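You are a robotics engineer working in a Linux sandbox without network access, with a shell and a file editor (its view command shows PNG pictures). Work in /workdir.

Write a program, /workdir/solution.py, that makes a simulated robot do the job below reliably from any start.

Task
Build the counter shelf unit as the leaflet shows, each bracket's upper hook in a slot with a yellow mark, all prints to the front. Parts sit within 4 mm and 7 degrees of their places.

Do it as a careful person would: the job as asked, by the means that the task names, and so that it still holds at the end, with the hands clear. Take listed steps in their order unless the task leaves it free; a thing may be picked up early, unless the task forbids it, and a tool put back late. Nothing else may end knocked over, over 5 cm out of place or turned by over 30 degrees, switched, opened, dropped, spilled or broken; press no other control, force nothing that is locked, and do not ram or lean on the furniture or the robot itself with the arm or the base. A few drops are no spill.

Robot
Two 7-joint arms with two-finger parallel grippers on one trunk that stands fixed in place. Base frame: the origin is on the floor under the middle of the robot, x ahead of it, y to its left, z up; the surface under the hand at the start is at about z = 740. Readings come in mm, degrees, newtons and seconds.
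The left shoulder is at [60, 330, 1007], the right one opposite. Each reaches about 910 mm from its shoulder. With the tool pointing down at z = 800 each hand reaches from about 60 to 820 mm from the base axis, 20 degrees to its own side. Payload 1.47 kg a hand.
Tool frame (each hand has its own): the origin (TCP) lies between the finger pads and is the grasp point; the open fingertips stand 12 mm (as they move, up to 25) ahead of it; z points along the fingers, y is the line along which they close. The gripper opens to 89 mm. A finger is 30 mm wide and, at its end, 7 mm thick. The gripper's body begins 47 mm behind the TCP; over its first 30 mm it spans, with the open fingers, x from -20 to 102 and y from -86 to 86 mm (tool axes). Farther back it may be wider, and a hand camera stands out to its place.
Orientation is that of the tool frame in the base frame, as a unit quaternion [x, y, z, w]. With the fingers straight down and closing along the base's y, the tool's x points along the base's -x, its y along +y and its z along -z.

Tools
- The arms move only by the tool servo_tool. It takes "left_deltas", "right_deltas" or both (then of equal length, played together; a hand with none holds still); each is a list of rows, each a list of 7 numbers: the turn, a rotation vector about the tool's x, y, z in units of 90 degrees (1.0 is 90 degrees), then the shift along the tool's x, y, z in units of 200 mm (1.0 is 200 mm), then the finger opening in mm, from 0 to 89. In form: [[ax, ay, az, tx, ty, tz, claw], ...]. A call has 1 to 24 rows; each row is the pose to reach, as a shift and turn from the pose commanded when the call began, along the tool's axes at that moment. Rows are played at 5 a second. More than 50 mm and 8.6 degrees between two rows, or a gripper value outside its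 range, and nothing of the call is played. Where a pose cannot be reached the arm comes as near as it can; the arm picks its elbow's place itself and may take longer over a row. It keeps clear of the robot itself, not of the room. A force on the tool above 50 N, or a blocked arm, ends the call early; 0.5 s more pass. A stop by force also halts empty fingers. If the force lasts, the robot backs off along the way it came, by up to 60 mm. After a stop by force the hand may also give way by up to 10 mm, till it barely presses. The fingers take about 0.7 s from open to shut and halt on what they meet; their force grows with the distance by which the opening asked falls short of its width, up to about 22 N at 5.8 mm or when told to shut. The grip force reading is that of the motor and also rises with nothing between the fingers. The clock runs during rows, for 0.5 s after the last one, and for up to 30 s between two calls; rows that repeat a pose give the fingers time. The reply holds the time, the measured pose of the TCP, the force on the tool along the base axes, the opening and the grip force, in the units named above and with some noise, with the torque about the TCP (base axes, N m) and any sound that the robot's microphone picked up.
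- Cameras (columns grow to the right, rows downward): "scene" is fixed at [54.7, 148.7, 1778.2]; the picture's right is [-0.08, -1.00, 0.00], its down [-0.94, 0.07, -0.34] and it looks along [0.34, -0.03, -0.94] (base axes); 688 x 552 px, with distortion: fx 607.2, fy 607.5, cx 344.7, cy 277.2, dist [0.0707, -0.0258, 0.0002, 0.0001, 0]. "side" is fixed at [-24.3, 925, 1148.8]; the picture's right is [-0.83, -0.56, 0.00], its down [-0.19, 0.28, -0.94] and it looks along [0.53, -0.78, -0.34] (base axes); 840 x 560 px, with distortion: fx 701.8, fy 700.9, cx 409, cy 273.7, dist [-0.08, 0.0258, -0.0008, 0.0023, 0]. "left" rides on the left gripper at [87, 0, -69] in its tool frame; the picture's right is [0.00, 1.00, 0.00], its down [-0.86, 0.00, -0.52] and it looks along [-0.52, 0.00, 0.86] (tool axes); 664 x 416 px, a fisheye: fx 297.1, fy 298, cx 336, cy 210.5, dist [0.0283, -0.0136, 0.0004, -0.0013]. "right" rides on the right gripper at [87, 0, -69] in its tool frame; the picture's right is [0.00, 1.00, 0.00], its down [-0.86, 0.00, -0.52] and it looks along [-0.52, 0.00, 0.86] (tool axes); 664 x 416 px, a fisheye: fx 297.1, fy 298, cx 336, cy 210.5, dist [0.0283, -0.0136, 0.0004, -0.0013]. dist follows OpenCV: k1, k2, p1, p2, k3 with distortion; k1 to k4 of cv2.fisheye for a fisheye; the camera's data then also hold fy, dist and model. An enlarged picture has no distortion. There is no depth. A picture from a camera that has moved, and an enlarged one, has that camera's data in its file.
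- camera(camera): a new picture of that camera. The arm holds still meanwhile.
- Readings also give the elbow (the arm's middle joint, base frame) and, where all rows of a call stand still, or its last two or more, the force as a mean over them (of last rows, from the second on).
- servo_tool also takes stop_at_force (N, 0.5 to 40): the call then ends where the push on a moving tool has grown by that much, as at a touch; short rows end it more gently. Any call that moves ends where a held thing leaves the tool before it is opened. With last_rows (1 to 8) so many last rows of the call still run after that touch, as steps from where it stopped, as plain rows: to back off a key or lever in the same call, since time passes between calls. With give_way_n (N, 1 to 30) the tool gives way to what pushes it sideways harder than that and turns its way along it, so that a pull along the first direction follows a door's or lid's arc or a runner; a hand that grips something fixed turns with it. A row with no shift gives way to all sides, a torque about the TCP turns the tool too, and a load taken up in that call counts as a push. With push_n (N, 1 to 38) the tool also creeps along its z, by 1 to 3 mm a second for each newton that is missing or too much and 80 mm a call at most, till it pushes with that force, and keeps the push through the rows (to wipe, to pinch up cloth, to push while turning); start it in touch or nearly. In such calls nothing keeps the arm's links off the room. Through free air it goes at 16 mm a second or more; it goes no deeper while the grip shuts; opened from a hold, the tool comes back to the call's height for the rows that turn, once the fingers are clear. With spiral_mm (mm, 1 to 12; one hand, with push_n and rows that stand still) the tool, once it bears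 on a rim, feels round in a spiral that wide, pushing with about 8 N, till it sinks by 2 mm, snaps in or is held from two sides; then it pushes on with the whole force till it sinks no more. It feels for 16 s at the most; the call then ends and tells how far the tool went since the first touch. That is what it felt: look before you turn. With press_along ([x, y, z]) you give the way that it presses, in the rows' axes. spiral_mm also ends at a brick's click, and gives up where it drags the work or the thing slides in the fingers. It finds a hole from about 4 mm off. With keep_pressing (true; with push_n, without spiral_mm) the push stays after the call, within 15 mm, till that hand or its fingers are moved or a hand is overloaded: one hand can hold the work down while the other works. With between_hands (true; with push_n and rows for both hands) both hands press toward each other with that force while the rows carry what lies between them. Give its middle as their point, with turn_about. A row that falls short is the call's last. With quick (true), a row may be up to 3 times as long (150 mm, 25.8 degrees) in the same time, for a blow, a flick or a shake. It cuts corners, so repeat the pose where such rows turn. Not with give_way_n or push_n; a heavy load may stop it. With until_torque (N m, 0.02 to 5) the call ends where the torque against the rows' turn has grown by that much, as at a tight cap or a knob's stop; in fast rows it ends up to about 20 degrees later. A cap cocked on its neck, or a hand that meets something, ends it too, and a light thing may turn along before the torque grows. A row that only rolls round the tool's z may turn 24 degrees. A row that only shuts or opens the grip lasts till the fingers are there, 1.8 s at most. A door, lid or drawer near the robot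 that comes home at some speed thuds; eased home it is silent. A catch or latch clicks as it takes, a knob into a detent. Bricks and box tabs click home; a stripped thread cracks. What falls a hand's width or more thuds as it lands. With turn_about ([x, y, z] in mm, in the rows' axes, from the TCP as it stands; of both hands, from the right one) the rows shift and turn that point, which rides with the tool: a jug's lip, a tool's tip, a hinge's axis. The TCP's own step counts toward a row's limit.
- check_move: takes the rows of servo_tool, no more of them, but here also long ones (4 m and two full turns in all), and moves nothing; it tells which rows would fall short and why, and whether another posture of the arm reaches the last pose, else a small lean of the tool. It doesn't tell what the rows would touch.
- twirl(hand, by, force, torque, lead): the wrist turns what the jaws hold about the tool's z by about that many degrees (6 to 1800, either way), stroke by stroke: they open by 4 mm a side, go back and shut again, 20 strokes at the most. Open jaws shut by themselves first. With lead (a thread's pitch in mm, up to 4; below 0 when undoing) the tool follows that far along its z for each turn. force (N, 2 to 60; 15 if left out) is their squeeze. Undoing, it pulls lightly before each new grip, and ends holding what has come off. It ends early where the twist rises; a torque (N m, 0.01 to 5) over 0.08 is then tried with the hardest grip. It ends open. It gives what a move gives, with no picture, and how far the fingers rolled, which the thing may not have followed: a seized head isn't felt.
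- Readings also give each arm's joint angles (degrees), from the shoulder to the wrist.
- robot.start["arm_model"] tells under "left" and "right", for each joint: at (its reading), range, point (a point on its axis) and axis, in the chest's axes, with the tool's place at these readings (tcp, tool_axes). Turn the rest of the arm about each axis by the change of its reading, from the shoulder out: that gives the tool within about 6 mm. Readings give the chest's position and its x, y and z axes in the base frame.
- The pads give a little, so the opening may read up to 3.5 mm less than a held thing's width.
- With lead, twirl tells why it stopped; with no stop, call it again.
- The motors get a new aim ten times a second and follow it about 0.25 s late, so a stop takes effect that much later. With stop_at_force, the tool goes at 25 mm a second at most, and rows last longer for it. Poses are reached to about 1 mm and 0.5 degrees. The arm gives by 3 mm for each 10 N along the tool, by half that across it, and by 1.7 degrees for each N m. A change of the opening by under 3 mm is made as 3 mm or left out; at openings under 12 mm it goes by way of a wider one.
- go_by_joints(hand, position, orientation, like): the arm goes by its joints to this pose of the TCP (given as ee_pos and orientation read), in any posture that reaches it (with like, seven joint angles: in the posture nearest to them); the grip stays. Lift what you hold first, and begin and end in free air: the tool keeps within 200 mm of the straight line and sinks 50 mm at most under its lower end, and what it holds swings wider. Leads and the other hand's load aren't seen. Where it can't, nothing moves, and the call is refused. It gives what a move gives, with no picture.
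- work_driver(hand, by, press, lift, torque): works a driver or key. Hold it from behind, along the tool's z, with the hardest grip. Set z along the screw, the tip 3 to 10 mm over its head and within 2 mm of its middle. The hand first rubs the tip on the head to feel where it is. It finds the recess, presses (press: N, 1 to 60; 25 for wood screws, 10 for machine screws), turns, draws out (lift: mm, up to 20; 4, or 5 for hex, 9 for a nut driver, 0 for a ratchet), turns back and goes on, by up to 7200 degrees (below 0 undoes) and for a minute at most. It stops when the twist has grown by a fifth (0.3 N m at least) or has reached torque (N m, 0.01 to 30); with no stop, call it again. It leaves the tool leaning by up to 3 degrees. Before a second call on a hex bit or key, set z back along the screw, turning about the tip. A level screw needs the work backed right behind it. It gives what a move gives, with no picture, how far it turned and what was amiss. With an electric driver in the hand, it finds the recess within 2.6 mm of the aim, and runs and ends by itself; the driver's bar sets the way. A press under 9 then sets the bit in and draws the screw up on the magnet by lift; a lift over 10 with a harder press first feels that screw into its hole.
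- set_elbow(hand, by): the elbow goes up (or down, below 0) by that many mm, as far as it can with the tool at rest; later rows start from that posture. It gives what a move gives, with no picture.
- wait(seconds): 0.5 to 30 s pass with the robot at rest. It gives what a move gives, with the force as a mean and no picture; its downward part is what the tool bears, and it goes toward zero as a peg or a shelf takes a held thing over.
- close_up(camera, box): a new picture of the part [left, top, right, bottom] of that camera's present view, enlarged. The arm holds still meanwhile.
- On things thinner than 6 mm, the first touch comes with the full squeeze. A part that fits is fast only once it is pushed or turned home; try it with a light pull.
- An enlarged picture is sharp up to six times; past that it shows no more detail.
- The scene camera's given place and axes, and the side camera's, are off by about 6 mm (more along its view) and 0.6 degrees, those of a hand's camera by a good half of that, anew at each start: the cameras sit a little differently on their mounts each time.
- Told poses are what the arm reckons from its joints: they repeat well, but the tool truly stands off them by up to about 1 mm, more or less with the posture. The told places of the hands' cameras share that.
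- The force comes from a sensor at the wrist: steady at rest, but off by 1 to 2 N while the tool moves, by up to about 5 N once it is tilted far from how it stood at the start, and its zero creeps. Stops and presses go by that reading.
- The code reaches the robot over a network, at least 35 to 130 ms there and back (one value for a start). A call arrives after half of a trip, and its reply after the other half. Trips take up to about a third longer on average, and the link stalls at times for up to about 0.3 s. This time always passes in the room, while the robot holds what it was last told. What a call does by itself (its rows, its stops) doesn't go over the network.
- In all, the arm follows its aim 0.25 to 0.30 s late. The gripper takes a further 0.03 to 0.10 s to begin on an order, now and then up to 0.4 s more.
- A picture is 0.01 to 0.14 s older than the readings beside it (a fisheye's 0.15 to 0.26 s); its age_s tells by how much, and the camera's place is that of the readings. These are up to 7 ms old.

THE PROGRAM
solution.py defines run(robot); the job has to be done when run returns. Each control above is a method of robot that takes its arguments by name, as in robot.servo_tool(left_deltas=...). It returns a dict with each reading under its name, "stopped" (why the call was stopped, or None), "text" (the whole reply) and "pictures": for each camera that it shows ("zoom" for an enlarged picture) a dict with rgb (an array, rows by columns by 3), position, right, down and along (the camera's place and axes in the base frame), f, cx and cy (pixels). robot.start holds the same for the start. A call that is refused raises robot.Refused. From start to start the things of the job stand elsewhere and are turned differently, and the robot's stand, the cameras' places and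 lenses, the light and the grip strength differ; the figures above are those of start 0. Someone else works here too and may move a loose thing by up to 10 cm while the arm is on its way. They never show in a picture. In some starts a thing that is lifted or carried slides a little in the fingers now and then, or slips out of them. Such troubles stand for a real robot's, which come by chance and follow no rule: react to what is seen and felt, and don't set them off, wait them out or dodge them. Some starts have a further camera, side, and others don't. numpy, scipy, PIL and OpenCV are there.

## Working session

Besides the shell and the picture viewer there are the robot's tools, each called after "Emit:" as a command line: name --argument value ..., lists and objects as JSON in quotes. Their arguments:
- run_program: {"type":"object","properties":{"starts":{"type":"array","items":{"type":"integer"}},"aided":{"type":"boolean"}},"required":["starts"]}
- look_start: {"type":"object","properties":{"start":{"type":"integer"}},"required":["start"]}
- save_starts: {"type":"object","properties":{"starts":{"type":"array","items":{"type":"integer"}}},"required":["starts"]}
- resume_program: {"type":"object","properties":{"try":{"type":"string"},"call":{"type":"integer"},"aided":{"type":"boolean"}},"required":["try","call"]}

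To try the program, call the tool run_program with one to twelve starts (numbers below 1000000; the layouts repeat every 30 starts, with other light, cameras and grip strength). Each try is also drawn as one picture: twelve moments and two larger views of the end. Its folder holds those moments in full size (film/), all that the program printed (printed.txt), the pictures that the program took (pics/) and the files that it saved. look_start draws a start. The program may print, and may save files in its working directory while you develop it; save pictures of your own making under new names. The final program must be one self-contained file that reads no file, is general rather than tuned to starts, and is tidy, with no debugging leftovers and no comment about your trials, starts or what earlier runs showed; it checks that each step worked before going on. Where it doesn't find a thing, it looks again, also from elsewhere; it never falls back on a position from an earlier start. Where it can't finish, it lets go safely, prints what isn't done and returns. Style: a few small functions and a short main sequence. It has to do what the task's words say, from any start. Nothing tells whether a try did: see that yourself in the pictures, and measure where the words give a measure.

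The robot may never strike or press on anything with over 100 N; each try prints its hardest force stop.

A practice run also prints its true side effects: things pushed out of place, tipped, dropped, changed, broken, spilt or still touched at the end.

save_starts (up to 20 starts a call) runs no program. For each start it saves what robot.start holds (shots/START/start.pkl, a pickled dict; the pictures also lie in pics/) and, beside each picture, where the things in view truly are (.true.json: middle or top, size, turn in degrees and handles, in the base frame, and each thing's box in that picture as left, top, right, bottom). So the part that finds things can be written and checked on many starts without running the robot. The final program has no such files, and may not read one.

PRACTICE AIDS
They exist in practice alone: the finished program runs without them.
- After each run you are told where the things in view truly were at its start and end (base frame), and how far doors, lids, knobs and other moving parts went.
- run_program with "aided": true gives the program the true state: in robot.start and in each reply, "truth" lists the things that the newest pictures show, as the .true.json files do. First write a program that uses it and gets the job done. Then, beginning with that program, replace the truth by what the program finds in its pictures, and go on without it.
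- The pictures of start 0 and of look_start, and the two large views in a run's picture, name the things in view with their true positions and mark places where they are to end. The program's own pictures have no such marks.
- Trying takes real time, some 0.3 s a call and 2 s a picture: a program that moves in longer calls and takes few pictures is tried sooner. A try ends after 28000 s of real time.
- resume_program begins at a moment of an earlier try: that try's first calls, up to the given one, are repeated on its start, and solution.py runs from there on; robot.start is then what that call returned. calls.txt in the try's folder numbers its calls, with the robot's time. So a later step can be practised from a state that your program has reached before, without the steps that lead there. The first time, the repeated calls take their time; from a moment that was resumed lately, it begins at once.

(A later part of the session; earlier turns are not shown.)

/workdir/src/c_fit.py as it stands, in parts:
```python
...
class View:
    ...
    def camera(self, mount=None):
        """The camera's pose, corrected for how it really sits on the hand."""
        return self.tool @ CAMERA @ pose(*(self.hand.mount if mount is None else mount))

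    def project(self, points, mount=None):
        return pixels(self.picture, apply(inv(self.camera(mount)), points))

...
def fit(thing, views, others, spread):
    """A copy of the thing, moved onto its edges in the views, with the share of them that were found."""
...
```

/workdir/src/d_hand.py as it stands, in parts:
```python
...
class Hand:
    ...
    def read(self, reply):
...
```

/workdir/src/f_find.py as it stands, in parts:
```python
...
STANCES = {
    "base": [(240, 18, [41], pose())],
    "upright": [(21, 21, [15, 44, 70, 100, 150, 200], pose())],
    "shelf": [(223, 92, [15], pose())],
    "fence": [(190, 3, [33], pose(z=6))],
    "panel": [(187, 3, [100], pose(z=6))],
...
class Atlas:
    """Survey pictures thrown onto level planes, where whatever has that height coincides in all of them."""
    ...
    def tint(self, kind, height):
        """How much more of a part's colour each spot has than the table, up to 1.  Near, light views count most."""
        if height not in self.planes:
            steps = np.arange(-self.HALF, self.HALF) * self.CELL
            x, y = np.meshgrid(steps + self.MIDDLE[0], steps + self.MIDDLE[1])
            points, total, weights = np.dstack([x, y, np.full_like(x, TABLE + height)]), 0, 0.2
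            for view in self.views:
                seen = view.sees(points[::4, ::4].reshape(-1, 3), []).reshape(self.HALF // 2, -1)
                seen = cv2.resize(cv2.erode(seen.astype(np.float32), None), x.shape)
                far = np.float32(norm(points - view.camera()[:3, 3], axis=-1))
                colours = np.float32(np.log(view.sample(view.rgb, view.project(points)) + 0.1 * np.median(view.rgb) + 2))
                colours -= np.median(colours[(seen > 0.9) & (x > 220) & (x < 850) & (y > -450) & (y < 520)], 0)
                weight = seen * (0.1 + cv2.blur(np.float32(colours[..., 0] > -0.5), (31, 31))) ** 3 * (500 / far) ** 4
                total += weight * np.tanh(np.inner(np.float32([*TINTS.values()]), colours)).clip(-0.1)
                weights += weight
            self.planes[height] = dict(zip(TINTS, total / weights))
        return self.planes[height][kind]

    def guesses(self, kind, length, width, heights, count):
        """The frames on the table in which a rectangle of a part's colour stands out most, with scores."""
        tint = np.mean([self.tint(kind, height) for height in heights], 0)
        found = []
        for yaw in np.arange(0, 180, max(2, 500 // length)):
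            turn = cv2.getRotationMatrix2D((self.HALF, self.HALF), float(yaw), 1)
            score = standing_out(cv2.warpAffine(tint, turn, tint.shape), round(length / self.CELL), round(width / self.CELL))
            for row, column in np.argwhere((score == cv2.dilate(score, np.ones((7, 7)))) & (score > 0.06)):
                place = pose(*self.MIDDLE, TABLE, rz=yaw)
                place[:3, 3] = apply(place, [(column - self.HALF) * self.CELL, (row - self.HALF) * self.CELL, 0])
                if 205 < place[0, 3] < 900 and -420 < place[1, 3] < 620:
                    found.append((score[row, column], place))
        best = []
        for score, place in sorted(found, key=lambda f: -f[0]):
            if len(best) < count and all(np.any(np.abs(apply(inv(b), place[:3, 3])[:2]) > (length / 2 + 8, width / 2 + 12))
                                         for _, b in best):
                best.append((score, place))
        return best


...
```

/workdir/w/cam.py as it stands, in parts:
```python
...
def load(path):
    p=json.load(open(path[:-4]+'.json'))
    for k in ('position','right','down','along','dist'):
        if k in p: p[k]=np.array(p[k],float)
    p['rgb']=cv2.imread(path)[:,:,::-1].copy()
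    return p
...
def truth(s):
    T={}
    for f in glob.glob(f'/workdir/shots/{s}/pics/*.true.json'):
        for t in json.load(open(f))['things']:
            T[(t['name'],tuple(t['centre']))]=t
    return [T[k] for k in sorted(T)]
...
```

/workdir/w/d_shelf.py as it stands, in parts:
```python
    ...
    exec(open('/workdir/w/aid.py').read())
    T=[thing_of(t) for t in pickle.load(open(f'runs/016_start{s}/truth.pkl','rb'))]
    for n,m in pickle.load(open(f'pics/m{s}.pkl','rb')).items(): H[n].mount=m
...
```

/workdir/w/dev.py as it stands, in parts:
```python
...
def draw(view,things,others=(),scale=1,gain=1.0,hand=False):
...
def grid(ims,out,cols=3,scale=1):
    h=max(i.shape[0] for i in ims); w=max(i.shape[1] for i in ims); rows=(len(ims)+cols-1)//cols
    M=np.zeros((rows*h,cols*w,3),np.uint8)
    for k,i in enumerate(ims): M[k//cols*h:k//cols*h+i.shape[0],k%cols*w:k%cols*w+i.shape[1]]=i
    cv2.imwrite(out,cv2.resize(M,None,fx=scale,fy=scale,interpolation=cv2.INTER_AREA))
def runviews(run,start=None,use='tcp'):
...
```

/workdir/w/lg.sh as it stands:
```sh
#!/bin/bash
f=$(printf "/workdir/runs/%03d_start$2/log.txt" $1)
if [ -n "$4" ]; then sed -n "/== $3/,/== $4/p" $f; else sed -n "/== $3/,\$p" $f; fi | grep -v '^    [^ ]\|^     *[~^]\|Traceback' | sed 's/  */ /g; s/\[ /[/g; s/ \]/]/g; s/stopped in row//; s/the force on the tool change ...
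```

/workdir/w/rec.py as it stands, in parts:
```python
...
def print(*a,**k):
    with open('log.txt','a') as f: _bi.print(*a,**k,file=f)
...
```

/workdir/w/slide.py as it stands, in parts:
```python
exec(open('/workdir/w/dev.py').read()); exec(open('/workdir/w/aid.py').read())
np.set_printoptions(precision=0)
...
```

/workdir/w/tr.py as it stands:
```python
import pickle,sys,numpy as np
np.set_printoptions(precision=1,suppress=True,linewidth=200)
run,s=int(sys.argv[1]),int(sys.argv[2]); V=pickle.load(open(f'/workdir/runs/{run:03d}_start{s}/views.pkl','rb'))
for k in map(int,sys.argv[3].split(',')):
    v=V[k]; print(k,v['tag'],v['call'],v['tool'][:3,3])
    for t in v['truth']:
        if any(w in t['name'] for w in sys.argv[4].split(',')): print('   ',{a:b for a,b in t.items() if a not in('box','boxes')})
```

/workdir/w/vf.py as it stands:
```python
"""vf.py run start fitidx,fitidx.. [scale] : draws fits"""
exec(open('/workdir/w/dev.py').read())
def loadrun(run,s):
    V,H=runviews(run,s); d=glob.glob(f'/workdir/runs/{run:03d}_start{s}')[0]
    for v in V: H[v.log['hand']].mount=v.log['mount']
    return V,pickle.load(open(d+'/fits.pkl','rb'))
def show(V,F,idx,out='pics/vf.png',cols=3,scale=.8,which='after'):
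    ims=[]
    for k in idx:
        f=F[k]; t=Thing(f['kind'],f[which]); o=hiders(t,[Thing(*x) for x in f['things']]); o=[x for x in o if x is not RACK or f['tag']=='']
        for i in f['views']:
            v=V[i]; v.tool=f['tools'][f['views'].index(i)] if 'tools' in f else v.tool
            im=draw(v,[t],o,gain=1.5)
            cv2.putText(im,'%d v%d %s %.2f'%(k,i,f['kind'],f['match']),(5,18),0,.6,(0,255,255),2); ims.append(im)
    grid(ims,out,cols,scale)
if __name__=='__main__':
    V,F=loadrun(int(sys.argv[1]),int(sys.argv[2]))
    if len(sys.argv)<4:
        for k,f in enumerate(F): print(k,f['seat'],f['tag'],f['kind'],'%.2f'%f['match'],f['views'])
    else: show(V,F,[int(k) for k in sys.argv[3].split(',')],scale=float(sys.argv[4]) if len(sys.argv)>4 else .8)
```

View /workdir/runs/027_start93/film.png

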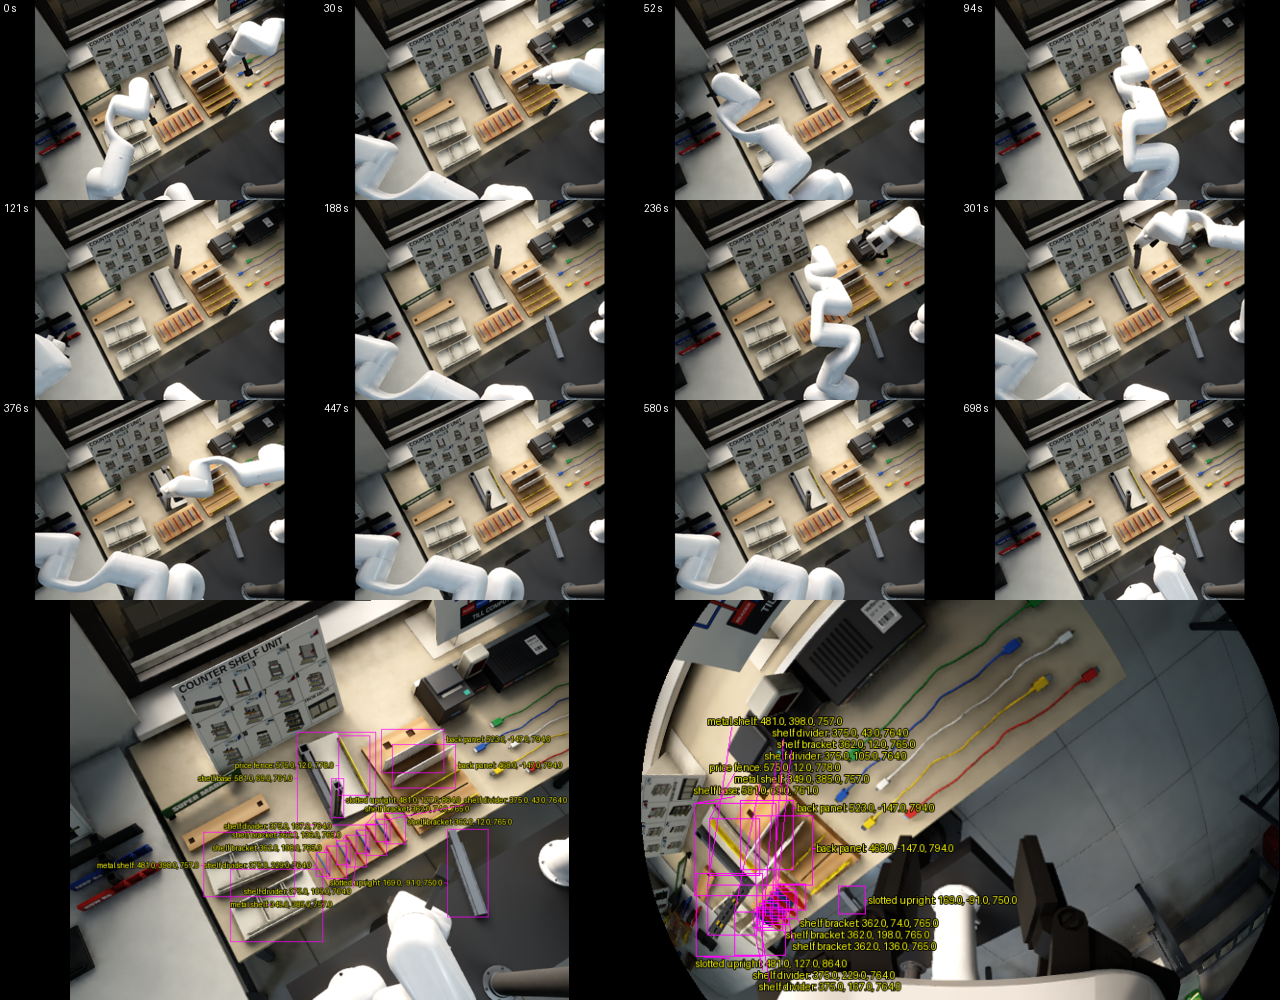

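```bash
cd /workdir && for s in 93 97 98 99 100 101 104 105 106 107 114; do head -1 runs/027_start$s/log.txt | sed "s/[(',)]//g; s/array//g" | cut -c1-200; done; python3 - <<'E'
import pickle,numpy as np
np.set_printoptions(precision=1,suppress=True,linewidth=200)
d=pickle.load(open('/workdir/runs/027_start93/state_bottom_fence.pkl','rb'))
print([(k,p[:3,3]) for k,p,_,_ in d['loose'] if k=='upright'])
E
```

```text
[she 0.56 she 0.55 pan 0.66 pan 0.62 fen 0.56 fen 0.58 fen 0.53 div 0.53 div 0.55 div 0.51 div 0.49 bra 0.53 bra 0.54 bra 0.51 bra 0.5 hea 0.64 upr 0.58 bas 0.41 lea 0.51] [[ 4.11 -1.72 -6.62 -0.2  -0
[she 0.45 she 0.43 pan 0.63 pan 0.57 fen 0.55 fen 0.54 fen 0.53 div 0.55 div 0.47 div 0.48 div 0.47 bra 0.47 bra 0.5 bra 0.49 bra 0.48 hea 0.57 upr 0.54 upr 0.49 bas 0.44 lea 0.41] [[-3.66 -1.64 -1.69
[she 0.5 she 0.51 pan 0.65 pan 0.63 fen 0.55 fen 0.56 fen 0.57 div 0.47 div 0.48 div 0.49 div 0.48 bra 0.51 bra 0.53 bra 0.5 bra 0.5 hea 0.64 upr 0.58 upr 0.56 bas 0.51 lea 0.43] [[-1.97 -6.49  1.16 -
[she 0.53 she 0.55 pan 0.65 pan 0.62 fen 0.61 fen 0.62 fen 0.58 div 0.54 div 0.54 div 0.52 div 0.55 bra 0.54 bra 0.49 bra 0.51 bra 0.46 hea 0.61 upr 0.51 upr 0.54 bas 0.48 lea 0.48] [[-2.04  0.93 -0.6
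[she 0.53 she 0.49 pan 0.58 pan 0.58 fen 0.56 fen 0.55 fen 0.5 div 0.51 div 0.49 div 0.5 div 0.52 bra 0.53 bra 0.51 bra 0.51 bra 0.49 hea 0.55 upr 0.61 upr 0.52 bas 0.4 lea 0.45] [[ 1.01 -0.74 -6.33  
[she 0.52 she 0.52 pan 0.61 pan 0.61 fen 0.62 fen 0.57 fen 0.54 div 0.52 div 0.49 div 0.46 div 0.49 bra 0.55 bra 0.52 bra 0.53 bra 0.49 hea 0.56 upr 0.56 upr 0.54 bas 0.49 lea 0.46] [[-0.3  -1.35 -1.4
[she 0.45 she 0.51 pan 0.59 pan 0.6 fen 0.58 fen 0.58 fen 0.58 div 0.49 div 0.51 div 0.47 div 0.46 bra 0.51 bra 0.48 bra 0.47 bra 0.47 hea 0.54 upr 0.56 upr 0.58 bas 0.4 lea 0.46] [[-3.07 -2.76  3.77 
[she 0.48 she 0.5 pan 0.58 pan 0.53 fen 0.57 fen 0.56 fen 0.52 div 0.52 div 0.49 div 0.5 div 0.45 bra 0.49 bra 0.45 bra 0.45 bra 0.41 hea 0.58 upr 0.54 upr 0.52 bas 0.45 lea 0.43] [[-1.71  2.94  2.03 
[she 0.56 she 0.54 pan 0.66 pan 0.65 fen 0.59 fen 0.58 fen 0.54 div 0.56 div 0.51 div 0.5 div 0.48 bra 0.58 bra 0.55 bra 0.54 bra 0.5 hea 0.54 upr 0.54 upr 0.52 bas 0.53 lea 0.47] [[-1.69  0.22  2.42 
[she 0.49 she 0.53 pan 0.55 pan 0.5 fen 0.59 fen 0.51 fen 0.52 div 0.56 div 0.56 div 0.54 div 0.49 bra 0.52 bra 0.49 bra 0.5 bra 0.49 hea 0.55 upr 0.54 upr 0.49 bas 0.44 lea 0.43] [[ 0.06 -2.14 -2.58 
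[she 0.47 she 0.49 pan 0.64 pan 0.63 fen 0.56 fen 0.53 fen 0.54 div 0.53 div 0.46 div 0.49 div 0.44 bra 0.52 bra 0.45 bra 0.45 bra 0.42 hea 0.57 upr 0.56 upr 0.5 bas 0.49 lea 0.45] [[-3.93  1.06 -0.4 
[('upright', array([674.2, -47.5, 739.5]))]
```

```bash
cd /workdir && w/lg.sh 27 106 "lower right divider" | cut -c1-150 | head -12;  w/lg.sh 27 114 "bottom fence" | cut -c1-150 | head -45; w/lg.sh 27 100 "left upright" | cut -c1-150 | head -16; python3 w/tr.py 27 114 25,26,27,28 fence
```

```text
== lower right divider call 787 t 1291.8 cpu 128
 plan right 0.3 [-0. -0. 46.49 0. 180. 0.]
 fit divider 0.77 [1.67 -1.87 -0.38 0.17 0.02 1.26] v [136, 137]
lower right divider: the arm cannot get there
 plan right 0.5 [0. 0. 46.49 180. 0. 0.]
 fit divider 0.76 [-0.16 0.13 0.06 0.25 0.01 -0.23] v [138, 139]
lower right divider: the arm cannot get there
 plan right 0.5 [0. 0. 46.49 180. 0. 0.]
 fit divider 0.81 [-0.01 -0.25 -0.19 0.03 0.02 -0.02] v [140, 141]
lower right divider: the arm cannot get there
 plan right 0.5 [0. 0. 46.49 180. 0. 0.]
 fit divider 0.69 [0.36 0.23 0.24 0.08 -0.01 0.18] v [142, 143]
== bottom fence call 62 t 132.1 cpu 63
 inspect fence [(0.8, -0.3), (0.8, 0.3)]
 fit fence 0.80 [0. -0.06 -0.02 -0.11 -0. 0.] v [18, 19]
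 plan left 0.2 [2.22 0. 43.7 179.83 0. -7.85]
 fit fence 0.81 [0.85 0.24 -0.04 -0.04 0.07 -0.07] v [20, 21]
 fit fence 0.84 [0.08 -0.02 0.05 0.07 0.01 -0.01] v [22]
 gripped 2.9 [-0.1 0.5 -0.2] [0.15 0. -0.65 0. -0.01 0.]
 fit base 0.58 [-0.03 0.01 -0.57 -0.02 0.07 -0.13] v [23, 24]
 fit ref base 0.61 [0.79 -0.01 -0.18 0. -0.03 0.02] v [25]
 fit held fence 0.79 [-1.14 0. 0.8 0. -0.26 0.] v [25]
 at [0.22 -0.23 15.57]
 fit ref base 0.53 [0.68 -0.51 0.03 0.01 -0.03 0.02] v [26]
 fit held fence 0.87 [-0.31 -0. -0.08 0. -0.01 0.] v [26]
 [117] stop:  4 (left hand): F
 felt [0. 0. -4. 0.] at [0.09 0.31 0.67] [-0.2 0.2 0.]
 fit ref base 0.56 [0.84 1.83 -0.15 -0.01 -0.02 0.01] v [27]
 fit held fence 0.64 [-0.8 -0. -1.44 0. -0.01 0.] v [27]
 fit seated fence 0.71 [1.15 -9.85 1.15 -19.36 0.27 -0.04] v [28, 29]
bottom fence: the bottom fence is not in its place
bottom fence: no fence is within reach
[('she', 0.46, array([406., 434., 756.])), ('she', 0.5, array([284., 450., 756.])), ('pan', 0.58, array([406., -102., 796.])), ('pan', 0.57, array([46
 inspect fence [(0.75, -0.3), (0.75, 0.3)]
 fit fence 0.75 [-0.02 -0.05 -0.01 -0.09 -0. 0.] v [40, 41]
 plan left 0.5 [-0. -0. 42.49 0. 180. 0.]
 fit fence 0.74 [-0.61 0.08 -0.46 -0.21 -0.1 -0.19] v [42, 43]
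 fit fence 0.77 [0.02 -0. -0.01 0.15 0.01 0.1] v [44]
 gripped 2.9 [-0.1 0.2 -0.1] [0.09 -0. 0.14 0. 0.41 0.]
 fit base 0.55 [-0.76 0.89 -0.55 0.04 -0.04 0.24] v [45, 46]
 fit ref base 0.56 [1.25 1.56 0.18 -0.01 0.01 -0.01] v [47]
 fit held fence 0.78 [0.02 0. -0.14 0. 0.04 -0.] v [47]
 [217] stop:  3 (left hand): F
 at [-0.16 0.92 30.26]
 fit ref base 0.59 [1.27 -1.48 0.68 0.02 -0.01 0.] v [48]
 fit held fence 0.78 [-0.03 0. 0.44 -0. -0.18 0.] v [48]
 [220] stop:  3 (left hand): F
 felt [0. 0. -4. 0.] at [-0.06 1.32 30.16] [0. 0.1 0.6]
 [223] stop:  5 (left hand): F
 felt [0. 0. -4. 0.] at [0.23 0.71 30.16] [0.3 0. 0.4]
 [226] stop:  5 (left hand): F
 felt [0. 0. -4. 0.] at [-0.86 1.13 30.16] [-0.2 0.1 0.]
 [229] stop:  5 (left hand): F
 felt [0. 0. -4. 0.] at [1.25 1.9 30.06] [-0.5 -0.1 -0.2]
 [232] stop:  4 (left hand): F
 felt [0. 0. -4. 0.] at [0.12 -0.38 30.36] [-0.1 0.2 -0.1]
 [236] stop:  8 (left hand): F
== left upright call 128 t 258.1 cpu 66
 inspect upright [(0.61, 0.3), (0.31, 0.0), (0.57, -0.3), (0.32, 0.0)]
 fit upright 0.61 [-0. -0.03 -0.04 -0.01 0.01 0.] v [30, 31]
 plan right 1.3 [12.42 -0. 213.02 -0. -150. -0.]
 fit upright 0.57 [-0.58 0.08 0.27 0.04 0.04 0.87] v [32, 33]
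 fit upright 0.70 [0.29 0.2 -0.15 0.07 -0.18 -0.] v [34]
left upright: the fingers did not get round the upright
 plan right 1.3 [12.42 0. 213.02 173.87 0. -46.59]
 fit upright 0.66 [-0.17 0.42 -0.53 0.06 0.18 0.14] v [35, 36]
 fit upright 0.73 [-0.3 -0.13 -0.02 -0.06 -0.08 -0.14] v [37]
 gripped 19.8 [-0.3 0.2 0.6] [0.2 -0. -0.02 -0. 0.29 -0.]
 fit base 0.70 [-0.88 -0.75 0.03 -0.01 0.01 -0.02] v [38, 39]
 fit ref base 0.73 [0.68 1.15 0.06 -0. -0.01 0.01] v [40]
 fit held upright 0.61 [-2.12 0. -0.56 -0. -0.14 0.] v [40]
 at [-0.03 0.02 38.18]
 fit ref base 0.72 [1.5 0.48 0.53 -0. -0. 0.] v [41]
25 bottom fence 103 [212.7 130.1 871.6]
    {'name': 'price fence', 'centre': [459.0, 165.0, 819.0], 'size': [190.0, 3.0, 30.0], 'yaw': -89.0, 'tilt': 0, 'foot_top_z': [804.0, 834.0]}
26 bottom fence 115 [212.6 130.1 871.6]
    {'name': 'price fence', 'centre': [459.0, 163.0, 793.0], 'size': [190.0, 3.0, 30.0], 'yaw': -89.0, 'tilt': 0, 'foot_top_z': [778.0, 808.0]}
27 bottom fence 119 [212.6 130.1 871.6]
    {'name': 'price fence', 'centre': [459.0, 163.0, 778.0], 'size': [190.0, 3.0, 30.0], 'yaw': -89.0, 'tilt': 0, 'foot_top_z': [763.0, 793.0]}
28 bottom fence 126 [413.7 159.1 843.5]
    {'name': 'price fence', 'centre': [459.0, 163.0, 778.0], 'size': [190.0, 3.0, 30.0], 'yaw': -89.0, 'tilt': 0, 'foot_top_z': [763.0, 793.0]}
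```

```bash
cd /workdir && python3 w/vf.py 27 114 | head -12; python3 w/vf.py 27 114 9,10 0.7; python3 - <<'E'
import pickle,numpy as np
np.set_printoptions(precision=1,suppress=True,linewidth=200)
V=pickle.load(open('/workdir/runs/027_start106/views.pkl','rb'))
for v in V[133:146]: print(v['tag'],v['call'],v['hand'],v['tool'][:3,3],v['tool'][:3,0],v['tool'][:3,2],v['joints'])
V=pickle.load(open('/workdir/runs/027_start100/views.pkl','rb'))
for v in V[32:38]: print(v['tag'],v['call'],v['hand'],v['tool'][:3,3],v['tool'][:3,0],v['tool'][:3,2],v['joints'])
E
sed -n 795,830p runs/027_start106/calls.txt | tr '\n' ';'
```

```text
0 bottom fence  fence 0.80 [18, 19]
1 bottom fence  fence 0.81 [20, 21]
2 bottom fence  fence 0.84 [22]
3 bottom fence  base 0.58 [23, 24]
4 bottom fence ref base 0.61 [25]
5 bottom fence held fence 0.79 [25]
6 bottom fence ref base 0.53 [26]
7 bottom fence held fence 0.87 [26]
8 bottom fence ref base 0.56 [27]
9 bottom fence held fence 0.64 [27]
10 bottom fence seated fence 0.71 [28, 29]
11 bottom fence  fence 0.75 [40, 41]
lower left divider 775 right [369.5 -18.1 967.8] [-0.2  0.4  0.9] [ 0.2  0.9 -0.3] [148.5, -12.4, -135.7, 155.5, -69.2, -56.5, -4.3]
lower left divider 783 left [486.6 153.2 955.8] [ 1.  -0.2  0.2] [ 0.2 -0.  -1. ] [29.7, -7.8, -6.3, 130.5, -4.0, 47.0, 14.0]
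lower left divider 786 left [504.4 241.4 955.8] [ 1.  -0.2  0.2] [ 0.2 -0.  -1. ] [24.6, -9.8, -12.9, 132.3, -2.9, 46.7, 1.5]
lower right divider 799 right [321.9 168.8 880.8] [-1.   0.2  0. ] [-0.  0. -1.] [68.7, 71.5, -45.7, 24.3, -136.6, -90.9, 62.9]
lower right divider 803 right [312.5 124.  880.7] [-1.   0.2  0. ] [-0.  0. -1.] [67.0, 46.5, -13.3, 64.3, -168.9, -70.3, 64.9]
lower right divider 823 right [319.1 179.1 881.5] [-0.6  0.8  0. ] [ 0.  0. -1.] [69.8, 70.8, -42.9, 24.4, -140.4, -88.5, 108.1]
lower right divider 827 right [281.2 152.7 881.1] [-0.6  0.8  0. ] [ 0.  0. -1.] [82.1, 50.1, -35.1, 64.0, -152.9, -71.3, 104.2]
lower right divider 847 right [322.  186.2 868.9] [0.1 1.  0. ] [ 0.1  0.  -1. ] [74.0, 78.5, -83.9, 26.3, -101.4, -94.2, 143.6]
lower right divider 851 right [268.5 194.1 869.3] [0.1 1.  0. ] [ 0.1  0.  -1. ] [90.6, 72.6, -76.7, 50.0, -112.3, -88.0, 138.5]
lower right divider 869 right [351.2 172.4 875.8] [0.4 0.9 0.1] [ 0.1  0.  -1. ] [70.4, 78.1, -85.2, 25.0, -100.2, -94.5, 157.9]
lower right divider 873 right [244.7 148.6 873.4] [0.4 0.9 0.1] [ 0.1  0.  -1. ] [85.8, 43.7, -29.0, 73.9, -160.3, -64.4, 169.2]
lower right divider 891 right [346.7 167.2 868. ] [0.6 0.8 0.1] [ 0.1  0.  -1. ] [74.2, 64.9, -45.8, 42.0, -141.0, -79.3, 174.2]
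lower right divider 895 right [234.6 171.7 867.2] [0.6 0.8 0.1] [ 0.1  0.  -1. ] [98.2, 55.4, -55.0, 69.5, -137.9, -71.2, 175.0]
left upright 149 right [ 236.5 -391.4 1065.8] [ 0.1 -0.9  0.3] [ 0.5 -0.2 -0.9] [149.6, -99.3, -2.1, 142.0, -14.9, 167.4, -144.0]
left upright 153 right [ 265.3 -316.2 1065.6] [ 0.1 -0.9  0.3] [ 0.5 -0.2 -0.9] [160.8, -98.3, -12.7, 140.0, -27.7, 167.3, -140.3]
left upright 167 right [ 239.3 -317.1 1016. ] [-0.4  0.8  0.5] [-0.2  0.4 -0.9] [-92.1, -67.5, 40.5, 140.7, 34.1, 127.9, 175.2]
left upright 175 right [ 197.  -332.8 1022.4] [ 0.3 -0.8 -0.5] [-0.2  0.5 -0.9] [-44.1, -53.2, 5.9, 148.4, 19.4, 110.9, 30.5]
left upright 178 right [ 281.  -299.4 1022.4] [ 0.3 -0.8 -0.5] [-0.2  0.5 -0.9] [-42.7, -41.4, 17.7, 141.7, 30.0, 102.5, 38.1]
left upright 188 right [ 239.6 -318.  1015.9] [ 0.3 -0.8 -0.5] [-0.2  0.5 -0.9] [-42.8, -46.9, 11.7, 146.4, 25.2, 105.7, 33.5]
795 1309.8 s set_elbow;796 1310.7 s servo_tool;797 1311.7 s set_elbow;798 1312.8 s wait;799 1312.9 s close_up;800 1314.2 s servo_tool;801 1315.6 s set_elbow;802 1316.7 s wait;803 1316.8 s close_up;804 1318.2 s servo_tool;805 1319.6 s set_elbow;806 1320.5 s servo_tool;807 1321.4 s servo_tool;808 1322.2 s servo_tool;809 1323.0 s servo_tool;810 1323.9 s servo_tool;811 1324.7 s servo_tool;812 1325.5 s servo_tool;813 1327.2 s servo_tool;814 1330.6 s servo_tool;815 1331.7 s set_elbow;816 1333.3 s servo_tool;817 1334.3 s set_elbow;818 1335.2 s servo_tool;819 1336.4 s set_elbow;820 1337.3 s servo_tool;821 1338.5 s set_elbow;822 1339.6 s wait;823 1339.7 s close_up;824 1341.1 s servo_tool;825 1342.1 s set_elbow;826 1343.2 s wait;827 1343.3 s close_up;828 1344.6 s servo_tool;829 1345.7 s set_elbow;830 1347.5 s servo_tool;
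```

View /workdir/pics/vf.png

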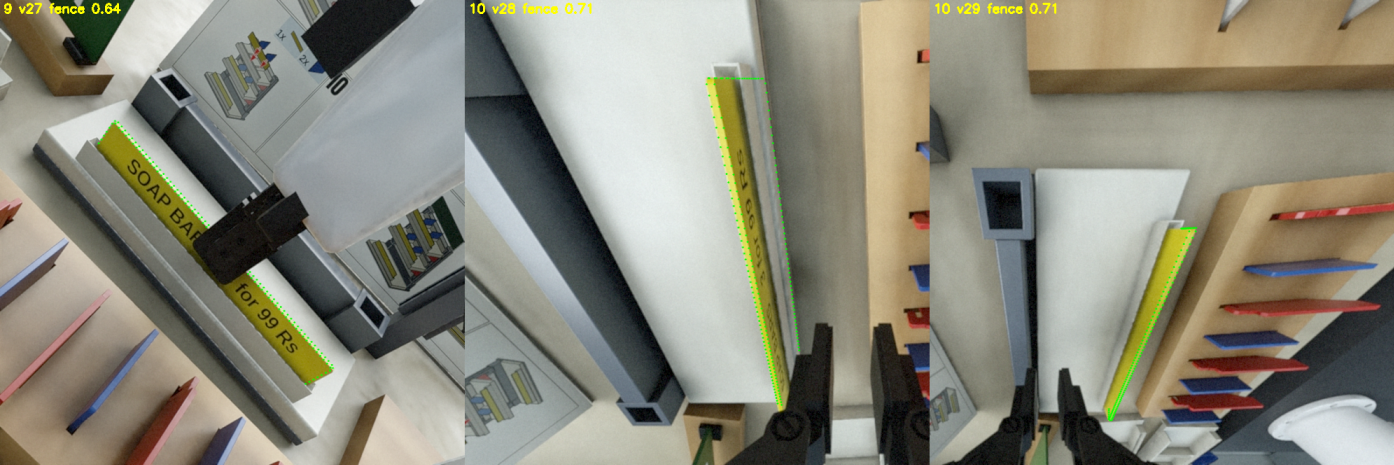

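```bash
cd /workdir
cat > /tmp/d3.py <<'E'
__name__='x'; NMAX=10
exec(open('/workdir/w/vf.py').read())
V,F=loadrun(27,93)
A=Atlas(V); l,w,hs,st=STANCES['upright'][0]
for sc,p in A.guesses('upright',l,w,hs,8): print('%.2f'%sc,p[:3,3])
ims=[np.clip(A.tint('upright',h)*255+30,0,255).astype(np.uint8)[60:300,60:300] for h in hs]
grid([np.dstack([i]*3) for i in ims],'pics/a.png',3,1.8)
grid([draw(v,[],gain=1.5) for v in (V[0],V[3],V[4],V[9])],'pics/b.png',2,1)
E
python3 /tmp/d3.py; python3 -c "
import cv2,numpy as np
a=cv2.imread('/workdir/pics/a.png');b=cv2.imread('/workdir/pics/b.png');w=max(a.shape[1],b.shape[1])
cv2.imwrite('/workdir/pics/a.png',np.vstack([np.pad(i,((0,0),(0,w-i.shape[1]),(0,0))) for i in (a,b)]))"
```

```text
0.29 [677.54 -52.82 740.  ]
0.26 [ 443.83 -332.99  740.  ]
0.20 [ 677.09 -284.65  740.  ]
0.17 [ 687.28 -412.21  740.  ]
0.16 [ 613.02 -290.45  740.  ]
0.14 [ 640.56 -287.84  740.  ]
0.12 [700.06 510.91 740.  ]
0.12 [ 586.04 -291.41  740.  ]
```

View /workdir/pics/a.png

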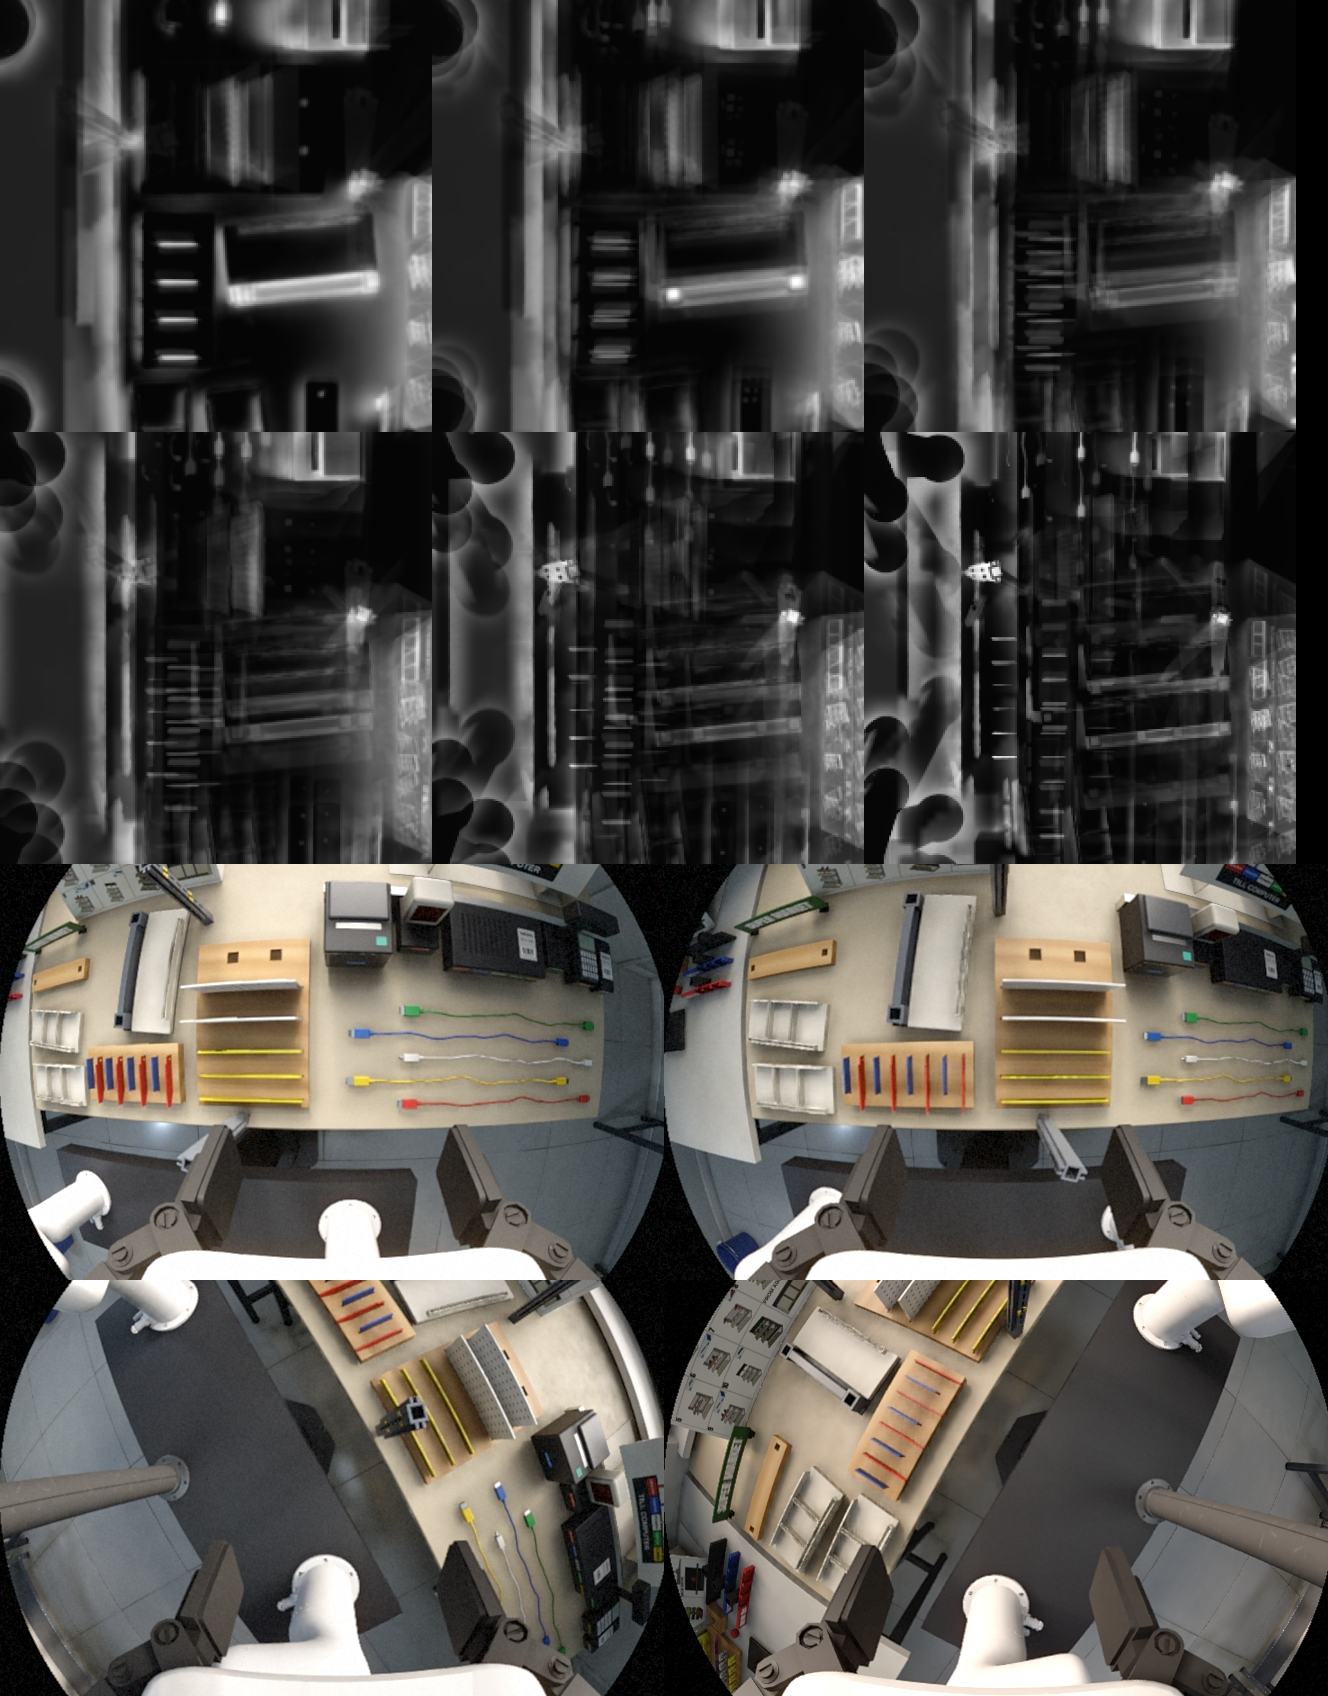

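```bash
cd /workdir && cat w/aid.py; ls -d runs/0{15,16,17,18,19,20,21,22,23,26,27}_* | tr '\n' ' '
```

```text
"""truth -> Things (dev only)"""
KIND={'shelf base':'base','slotted upright':'upright','back panel':'panel','shelf bracket':'bracket','shelf divider':'divider','metal shelf':'shelf','price fence':'fence'}
def thing_of(t):
    k=KIND.get(t['name'],'header' if 'header' in t['name'] else None)
    if k is None: return None
    P=pose(*t['centre'],rz=t['yaw']+(90 if k=='bracket' else 0))
    T=Thing(k,P@pose(*-SHAPES[k].bounds.mean(0))); T.truth=t; return T
def layout_truth(s):
    out=[]
    for f in glob.glob(f'/workdir/shots/{s%30}/pics/*.true.json')+glob.glob(f'/workdir/shots/{s%30}/*.true.json'):
        d=json.load(open(f)); d=d if isinstance(d,list) else d.get('things',d)
        for t in d:
            if not any(o['name']==t['name'] and norm(np.subtract(o['centre'],t['centre']))<3 for o in out): out.append(t)
    return out
runs/015_start30 runs/015_start33 runs/015_start37 runs/015_start43 runs/015_start44 runs/015_start48 runs/015_start51 runs/015_start52 runs/015_start53 runs/015_start58 runs/016_start2 runs/016_start30 runs/016_start43 runs/016_start58 runs/017_start0 runs/018_start12 runs/018_start19 runs/018_start2 runs/018_start5 runs/019_start12 runs/019_start19 runs/019_start2 runs/019_start5 runs/020_start12 runs/020_start19 runs/020_start2 runs/020_start5 runs/021_start19 runs/022_start12 runs/022_start19 runs/022_start2 runs/022_start5 runs/023_start61 runs/023_start63 runs/023_start64 runs/023_start66 runs/023_start67 runs/023_start68 runs/023_start69 runs/023_start70 runs/023_start82 runs/023_start85 runs/026_start110 runs/027_start100 runs/027_start101 runs/027_start104 runs/027_start105 runs/027_start106 runs/027_start107 runs/027_start114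 runs/027_start93 runs/027_start97 runs/027_start98 runs/027_start99 
```

```bash
cd /workdir && cat > w/upr.py <<'E'
"""rank of the true uprights among the guesses, for Atlas variants"""
__name__='x'; NMAX=10
exec(open('/workdir/w/vf.py').read()); exec(open('/workdir/w/aid.py').read()); cv2.setNumThreads(1)
src=open('/workdir/src/f_find.py').read()
VAR={'now':[], 'cap':[('(500 / far) ** 4','(500 / far.clip(380)) ** 4')],
     'capmin':[('(500 / far) ** 4','(500 / far.clip(380)) ** 4'),('tint = np.mean([self.tint(kind, height) for height in heights], 0)','tint = np.mean(np.sort([self.tint(kind, height) for height in heights], 0)[:4], 0)')],
     'hi':[('(500 / far) ** 4','(500 / far.clip(380)) ** 4'),('[15, 44, 70, 100, 150, 200]','[70, 100, 150, 200, 225]')]}
runs=[d for d in sorted(glob.glob('/workdir/runs/02[3-7]_*')) if '024' not in d and '025' not in d][int(sys.argv[1])::2]
for d in runs:
    run,s=int(d.split('/')[-1][:3]),int(d.split('start')[-1]); V,H=runviews(run,s)
    T=[t['centre'] for t in pickle.load(open(d+'/truth.pkl','rb')) if 'upright' in t['name']]; line='%d'%s
    for name,reps in VAR.items():
        x=src
        for a,b in reps: assert a in x; x=x.replace(a,b)
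        exec(x); A=Atlas(V); l,w,hs,st=STANCES['upright'][0]; G=A.guesses('upright',l,w,hs,40)
        line+='  '+name
        for c in T:
            k=[i for i,(sc,p) in enumerate(G) if norm(p[:2,3]-c[:2])<14]; line+=' %d/%.2f'%(k[0],G[k[0]][0]) if k else ' -'
    print(line,flush=True)
E
(OMP_NUM_THREADS=1 python3 w/upr.py 0 > /tmp/u0 &  OMP_NUM_THREADS=1 python3 w/upr.py 1 > /tmp/u1; wait); cat /tmp/u0 /tmp/u1
```

```text
61  now 0/0.37 1/0.33  cap 0/0.37 1/0.32  capmin 0/0.38 1/0.35  hi 0/0.41 1/0.36
64  now - 0/0.30  cap - 0/0.30  capmin 1/0.23 0/0.30  hi 1/0.25 0/0.33
67  now 1/0.34 0/0.35  cap 1/0.33 0/0.35  capmin 1/0.33 0/0.36  hi 1/0.34 0/0.35
69  now 0/0.39 1/0.35  cap 0/0.39 1/0.35  capmin 0/0.39 1/0.35  hi 0/0.39 1/0.38
82  now 0/0.34 1/0.25  cap 0/0.33 1/0.25  capmin 0/0.33 1/0.24  hi 0/0.36 1/0.26
110  now 3/0.20 0/0.29  cap 3/0.21 0/0.29  capmin 2/0.22 0/0.29  hi 1/0.23 0/0.29
101  now 2/0.25 0/0.39  cap 2/0.25 0/0.39  capmin 1/0.26 0/0.41  hi 1/0.28 0/0.42
105  now 3/0.20 1/0.23  cap 3/0.20 1/0.23  capmin 2/0.21 -  hi 1/0.26 0/0.27
107  now 4/0.19 0/0.27  cap 3/0.19 0/0.27  capmin 1/0.20 0/0.27  hi 1/0.21 0/0.30
93  now 0/0.29 8/0.12  cap 0/0.28 8/0.12  capmin 0/0.28 7/0.13  hi 0/0.29 -
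98  now 2/0.21 0/0.35  cap 2/0.21 0/0.35  capmin 2/0.20 0/0.35  hi 1/0.28 0/0.36
63  now 0/0.33 4/0.16  cap 0/0.32 4/0.15  capmin 0/0.32 5/0.17  hi 0/0.34 1/0.21
66  now 0/0.37 1/0.34  cap 0/0.37 1/0.34  capmin 0/0.38 1/0.34  hi 0/0.38 1/0.34
68  now 2/0.24 0/0.32  cap 2/0.23 0/0.31  capmin 2/0.21 0/0.30  hi 1/0.30 0/0.33
70  now 1/0.28 0/0.28  cap 1/0.28 0/0.28  capmin 1/0.28 0/0.31  hi 0/0.29 1/0.26
85  now 1/0.30 0/0.39  cap 1/0.30 0/0.40  capmin 1/0.31 0/0.40  hi 1/0.31 0/0.41
100  now 0/0.31 2/0.18  cap 0/0.31 2/0.18  capmin 0/0.30 2/0.19  hi 0/0.32 2/0.21
104  now 0/0.35 1/0.25  cap 0/0.35 1/0.25  capmin 0/0.36 1/0.26  hi 0/0.39 1/0.26
106  now 0/0.28 1/0.25  cap 0/0.28 1/0.25  capmin 0/0.28 1/0.26  hi 0/0.27 1/0.26
114  now 1/0.32 0/0.34  cap 1/0.32 0/0.34  capmin 1/0.33 0/0.34  hi 1/0.31 0/0.33
97  now 1/0.32 0/0.33  cap 1/0.31 0/0.32  capmin 1/0.31 0/0.34  hi 1/0.33 0/0.34
99  now 0/0.38 1/0.30  cap 0/0.38 1/0.30  capmin 0/0.37 1/0.31  hi 0/0.39 1/0.34
```

```bash
cd /workdir && python3 - <<'E'
__name__='x'
exec(open('/workdir/w/vf.py').read())
ims=[]
for s,name,c in ((98,'panel',(482,228,778)),(100,'panel',(523,-98,773)),(107,'upright',(586,220,769))):
    V,F=loadrun(27,s); W=V[-10:]
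    print([t for t in W[-3].log['truth']+W[2].log['truth'] if name in t['name'] and norm(np.subtract(t['centre'],c))<5][:1])
    W=sorted(W,key=lambda v:norm(v.camera()[:3,3]-c))[:3]
    for v in W:
        u=v.project(np.array([c],float))[0].astype(int); im=np.pad(draw(v,[],gain=1.3),((110,110),(110,110),(0,0)))[u[1]:u[1]+220,u[0]:u[0]+220]; ims.append(cv2.resize(im,None,fx=2,fy=2,interpolation=cv2.INTER_CUBIC))
grid(ims,'pics/a.png',3,1)
E
```

```text
[{'name': 'back panel', 'centre': [482.0, 228.0, 778.0], 'size': [187.0, 3.0, 97.0], 'yaw': 111.0, 'tilt': 64, 'foot_top_z': [741.0, 814.0]}]
[{'name': 'back panel', 'centre': [523.0, -98.0, 773.0], 'size': [187.0, 3.0, 97.0], 'yaw': -55.0, 'tilt': 105, 'foot_top_z': [741.0, 805.0]}]
[{'name': 'slotted upright', 'centre': [586.0, 220.0, 769.0], 'size': [34.0, 20.0, 232.0], 'yaw': -175.0, 'tilt': 80, 'foot_top_z': [740.0, 798.0]}]
```

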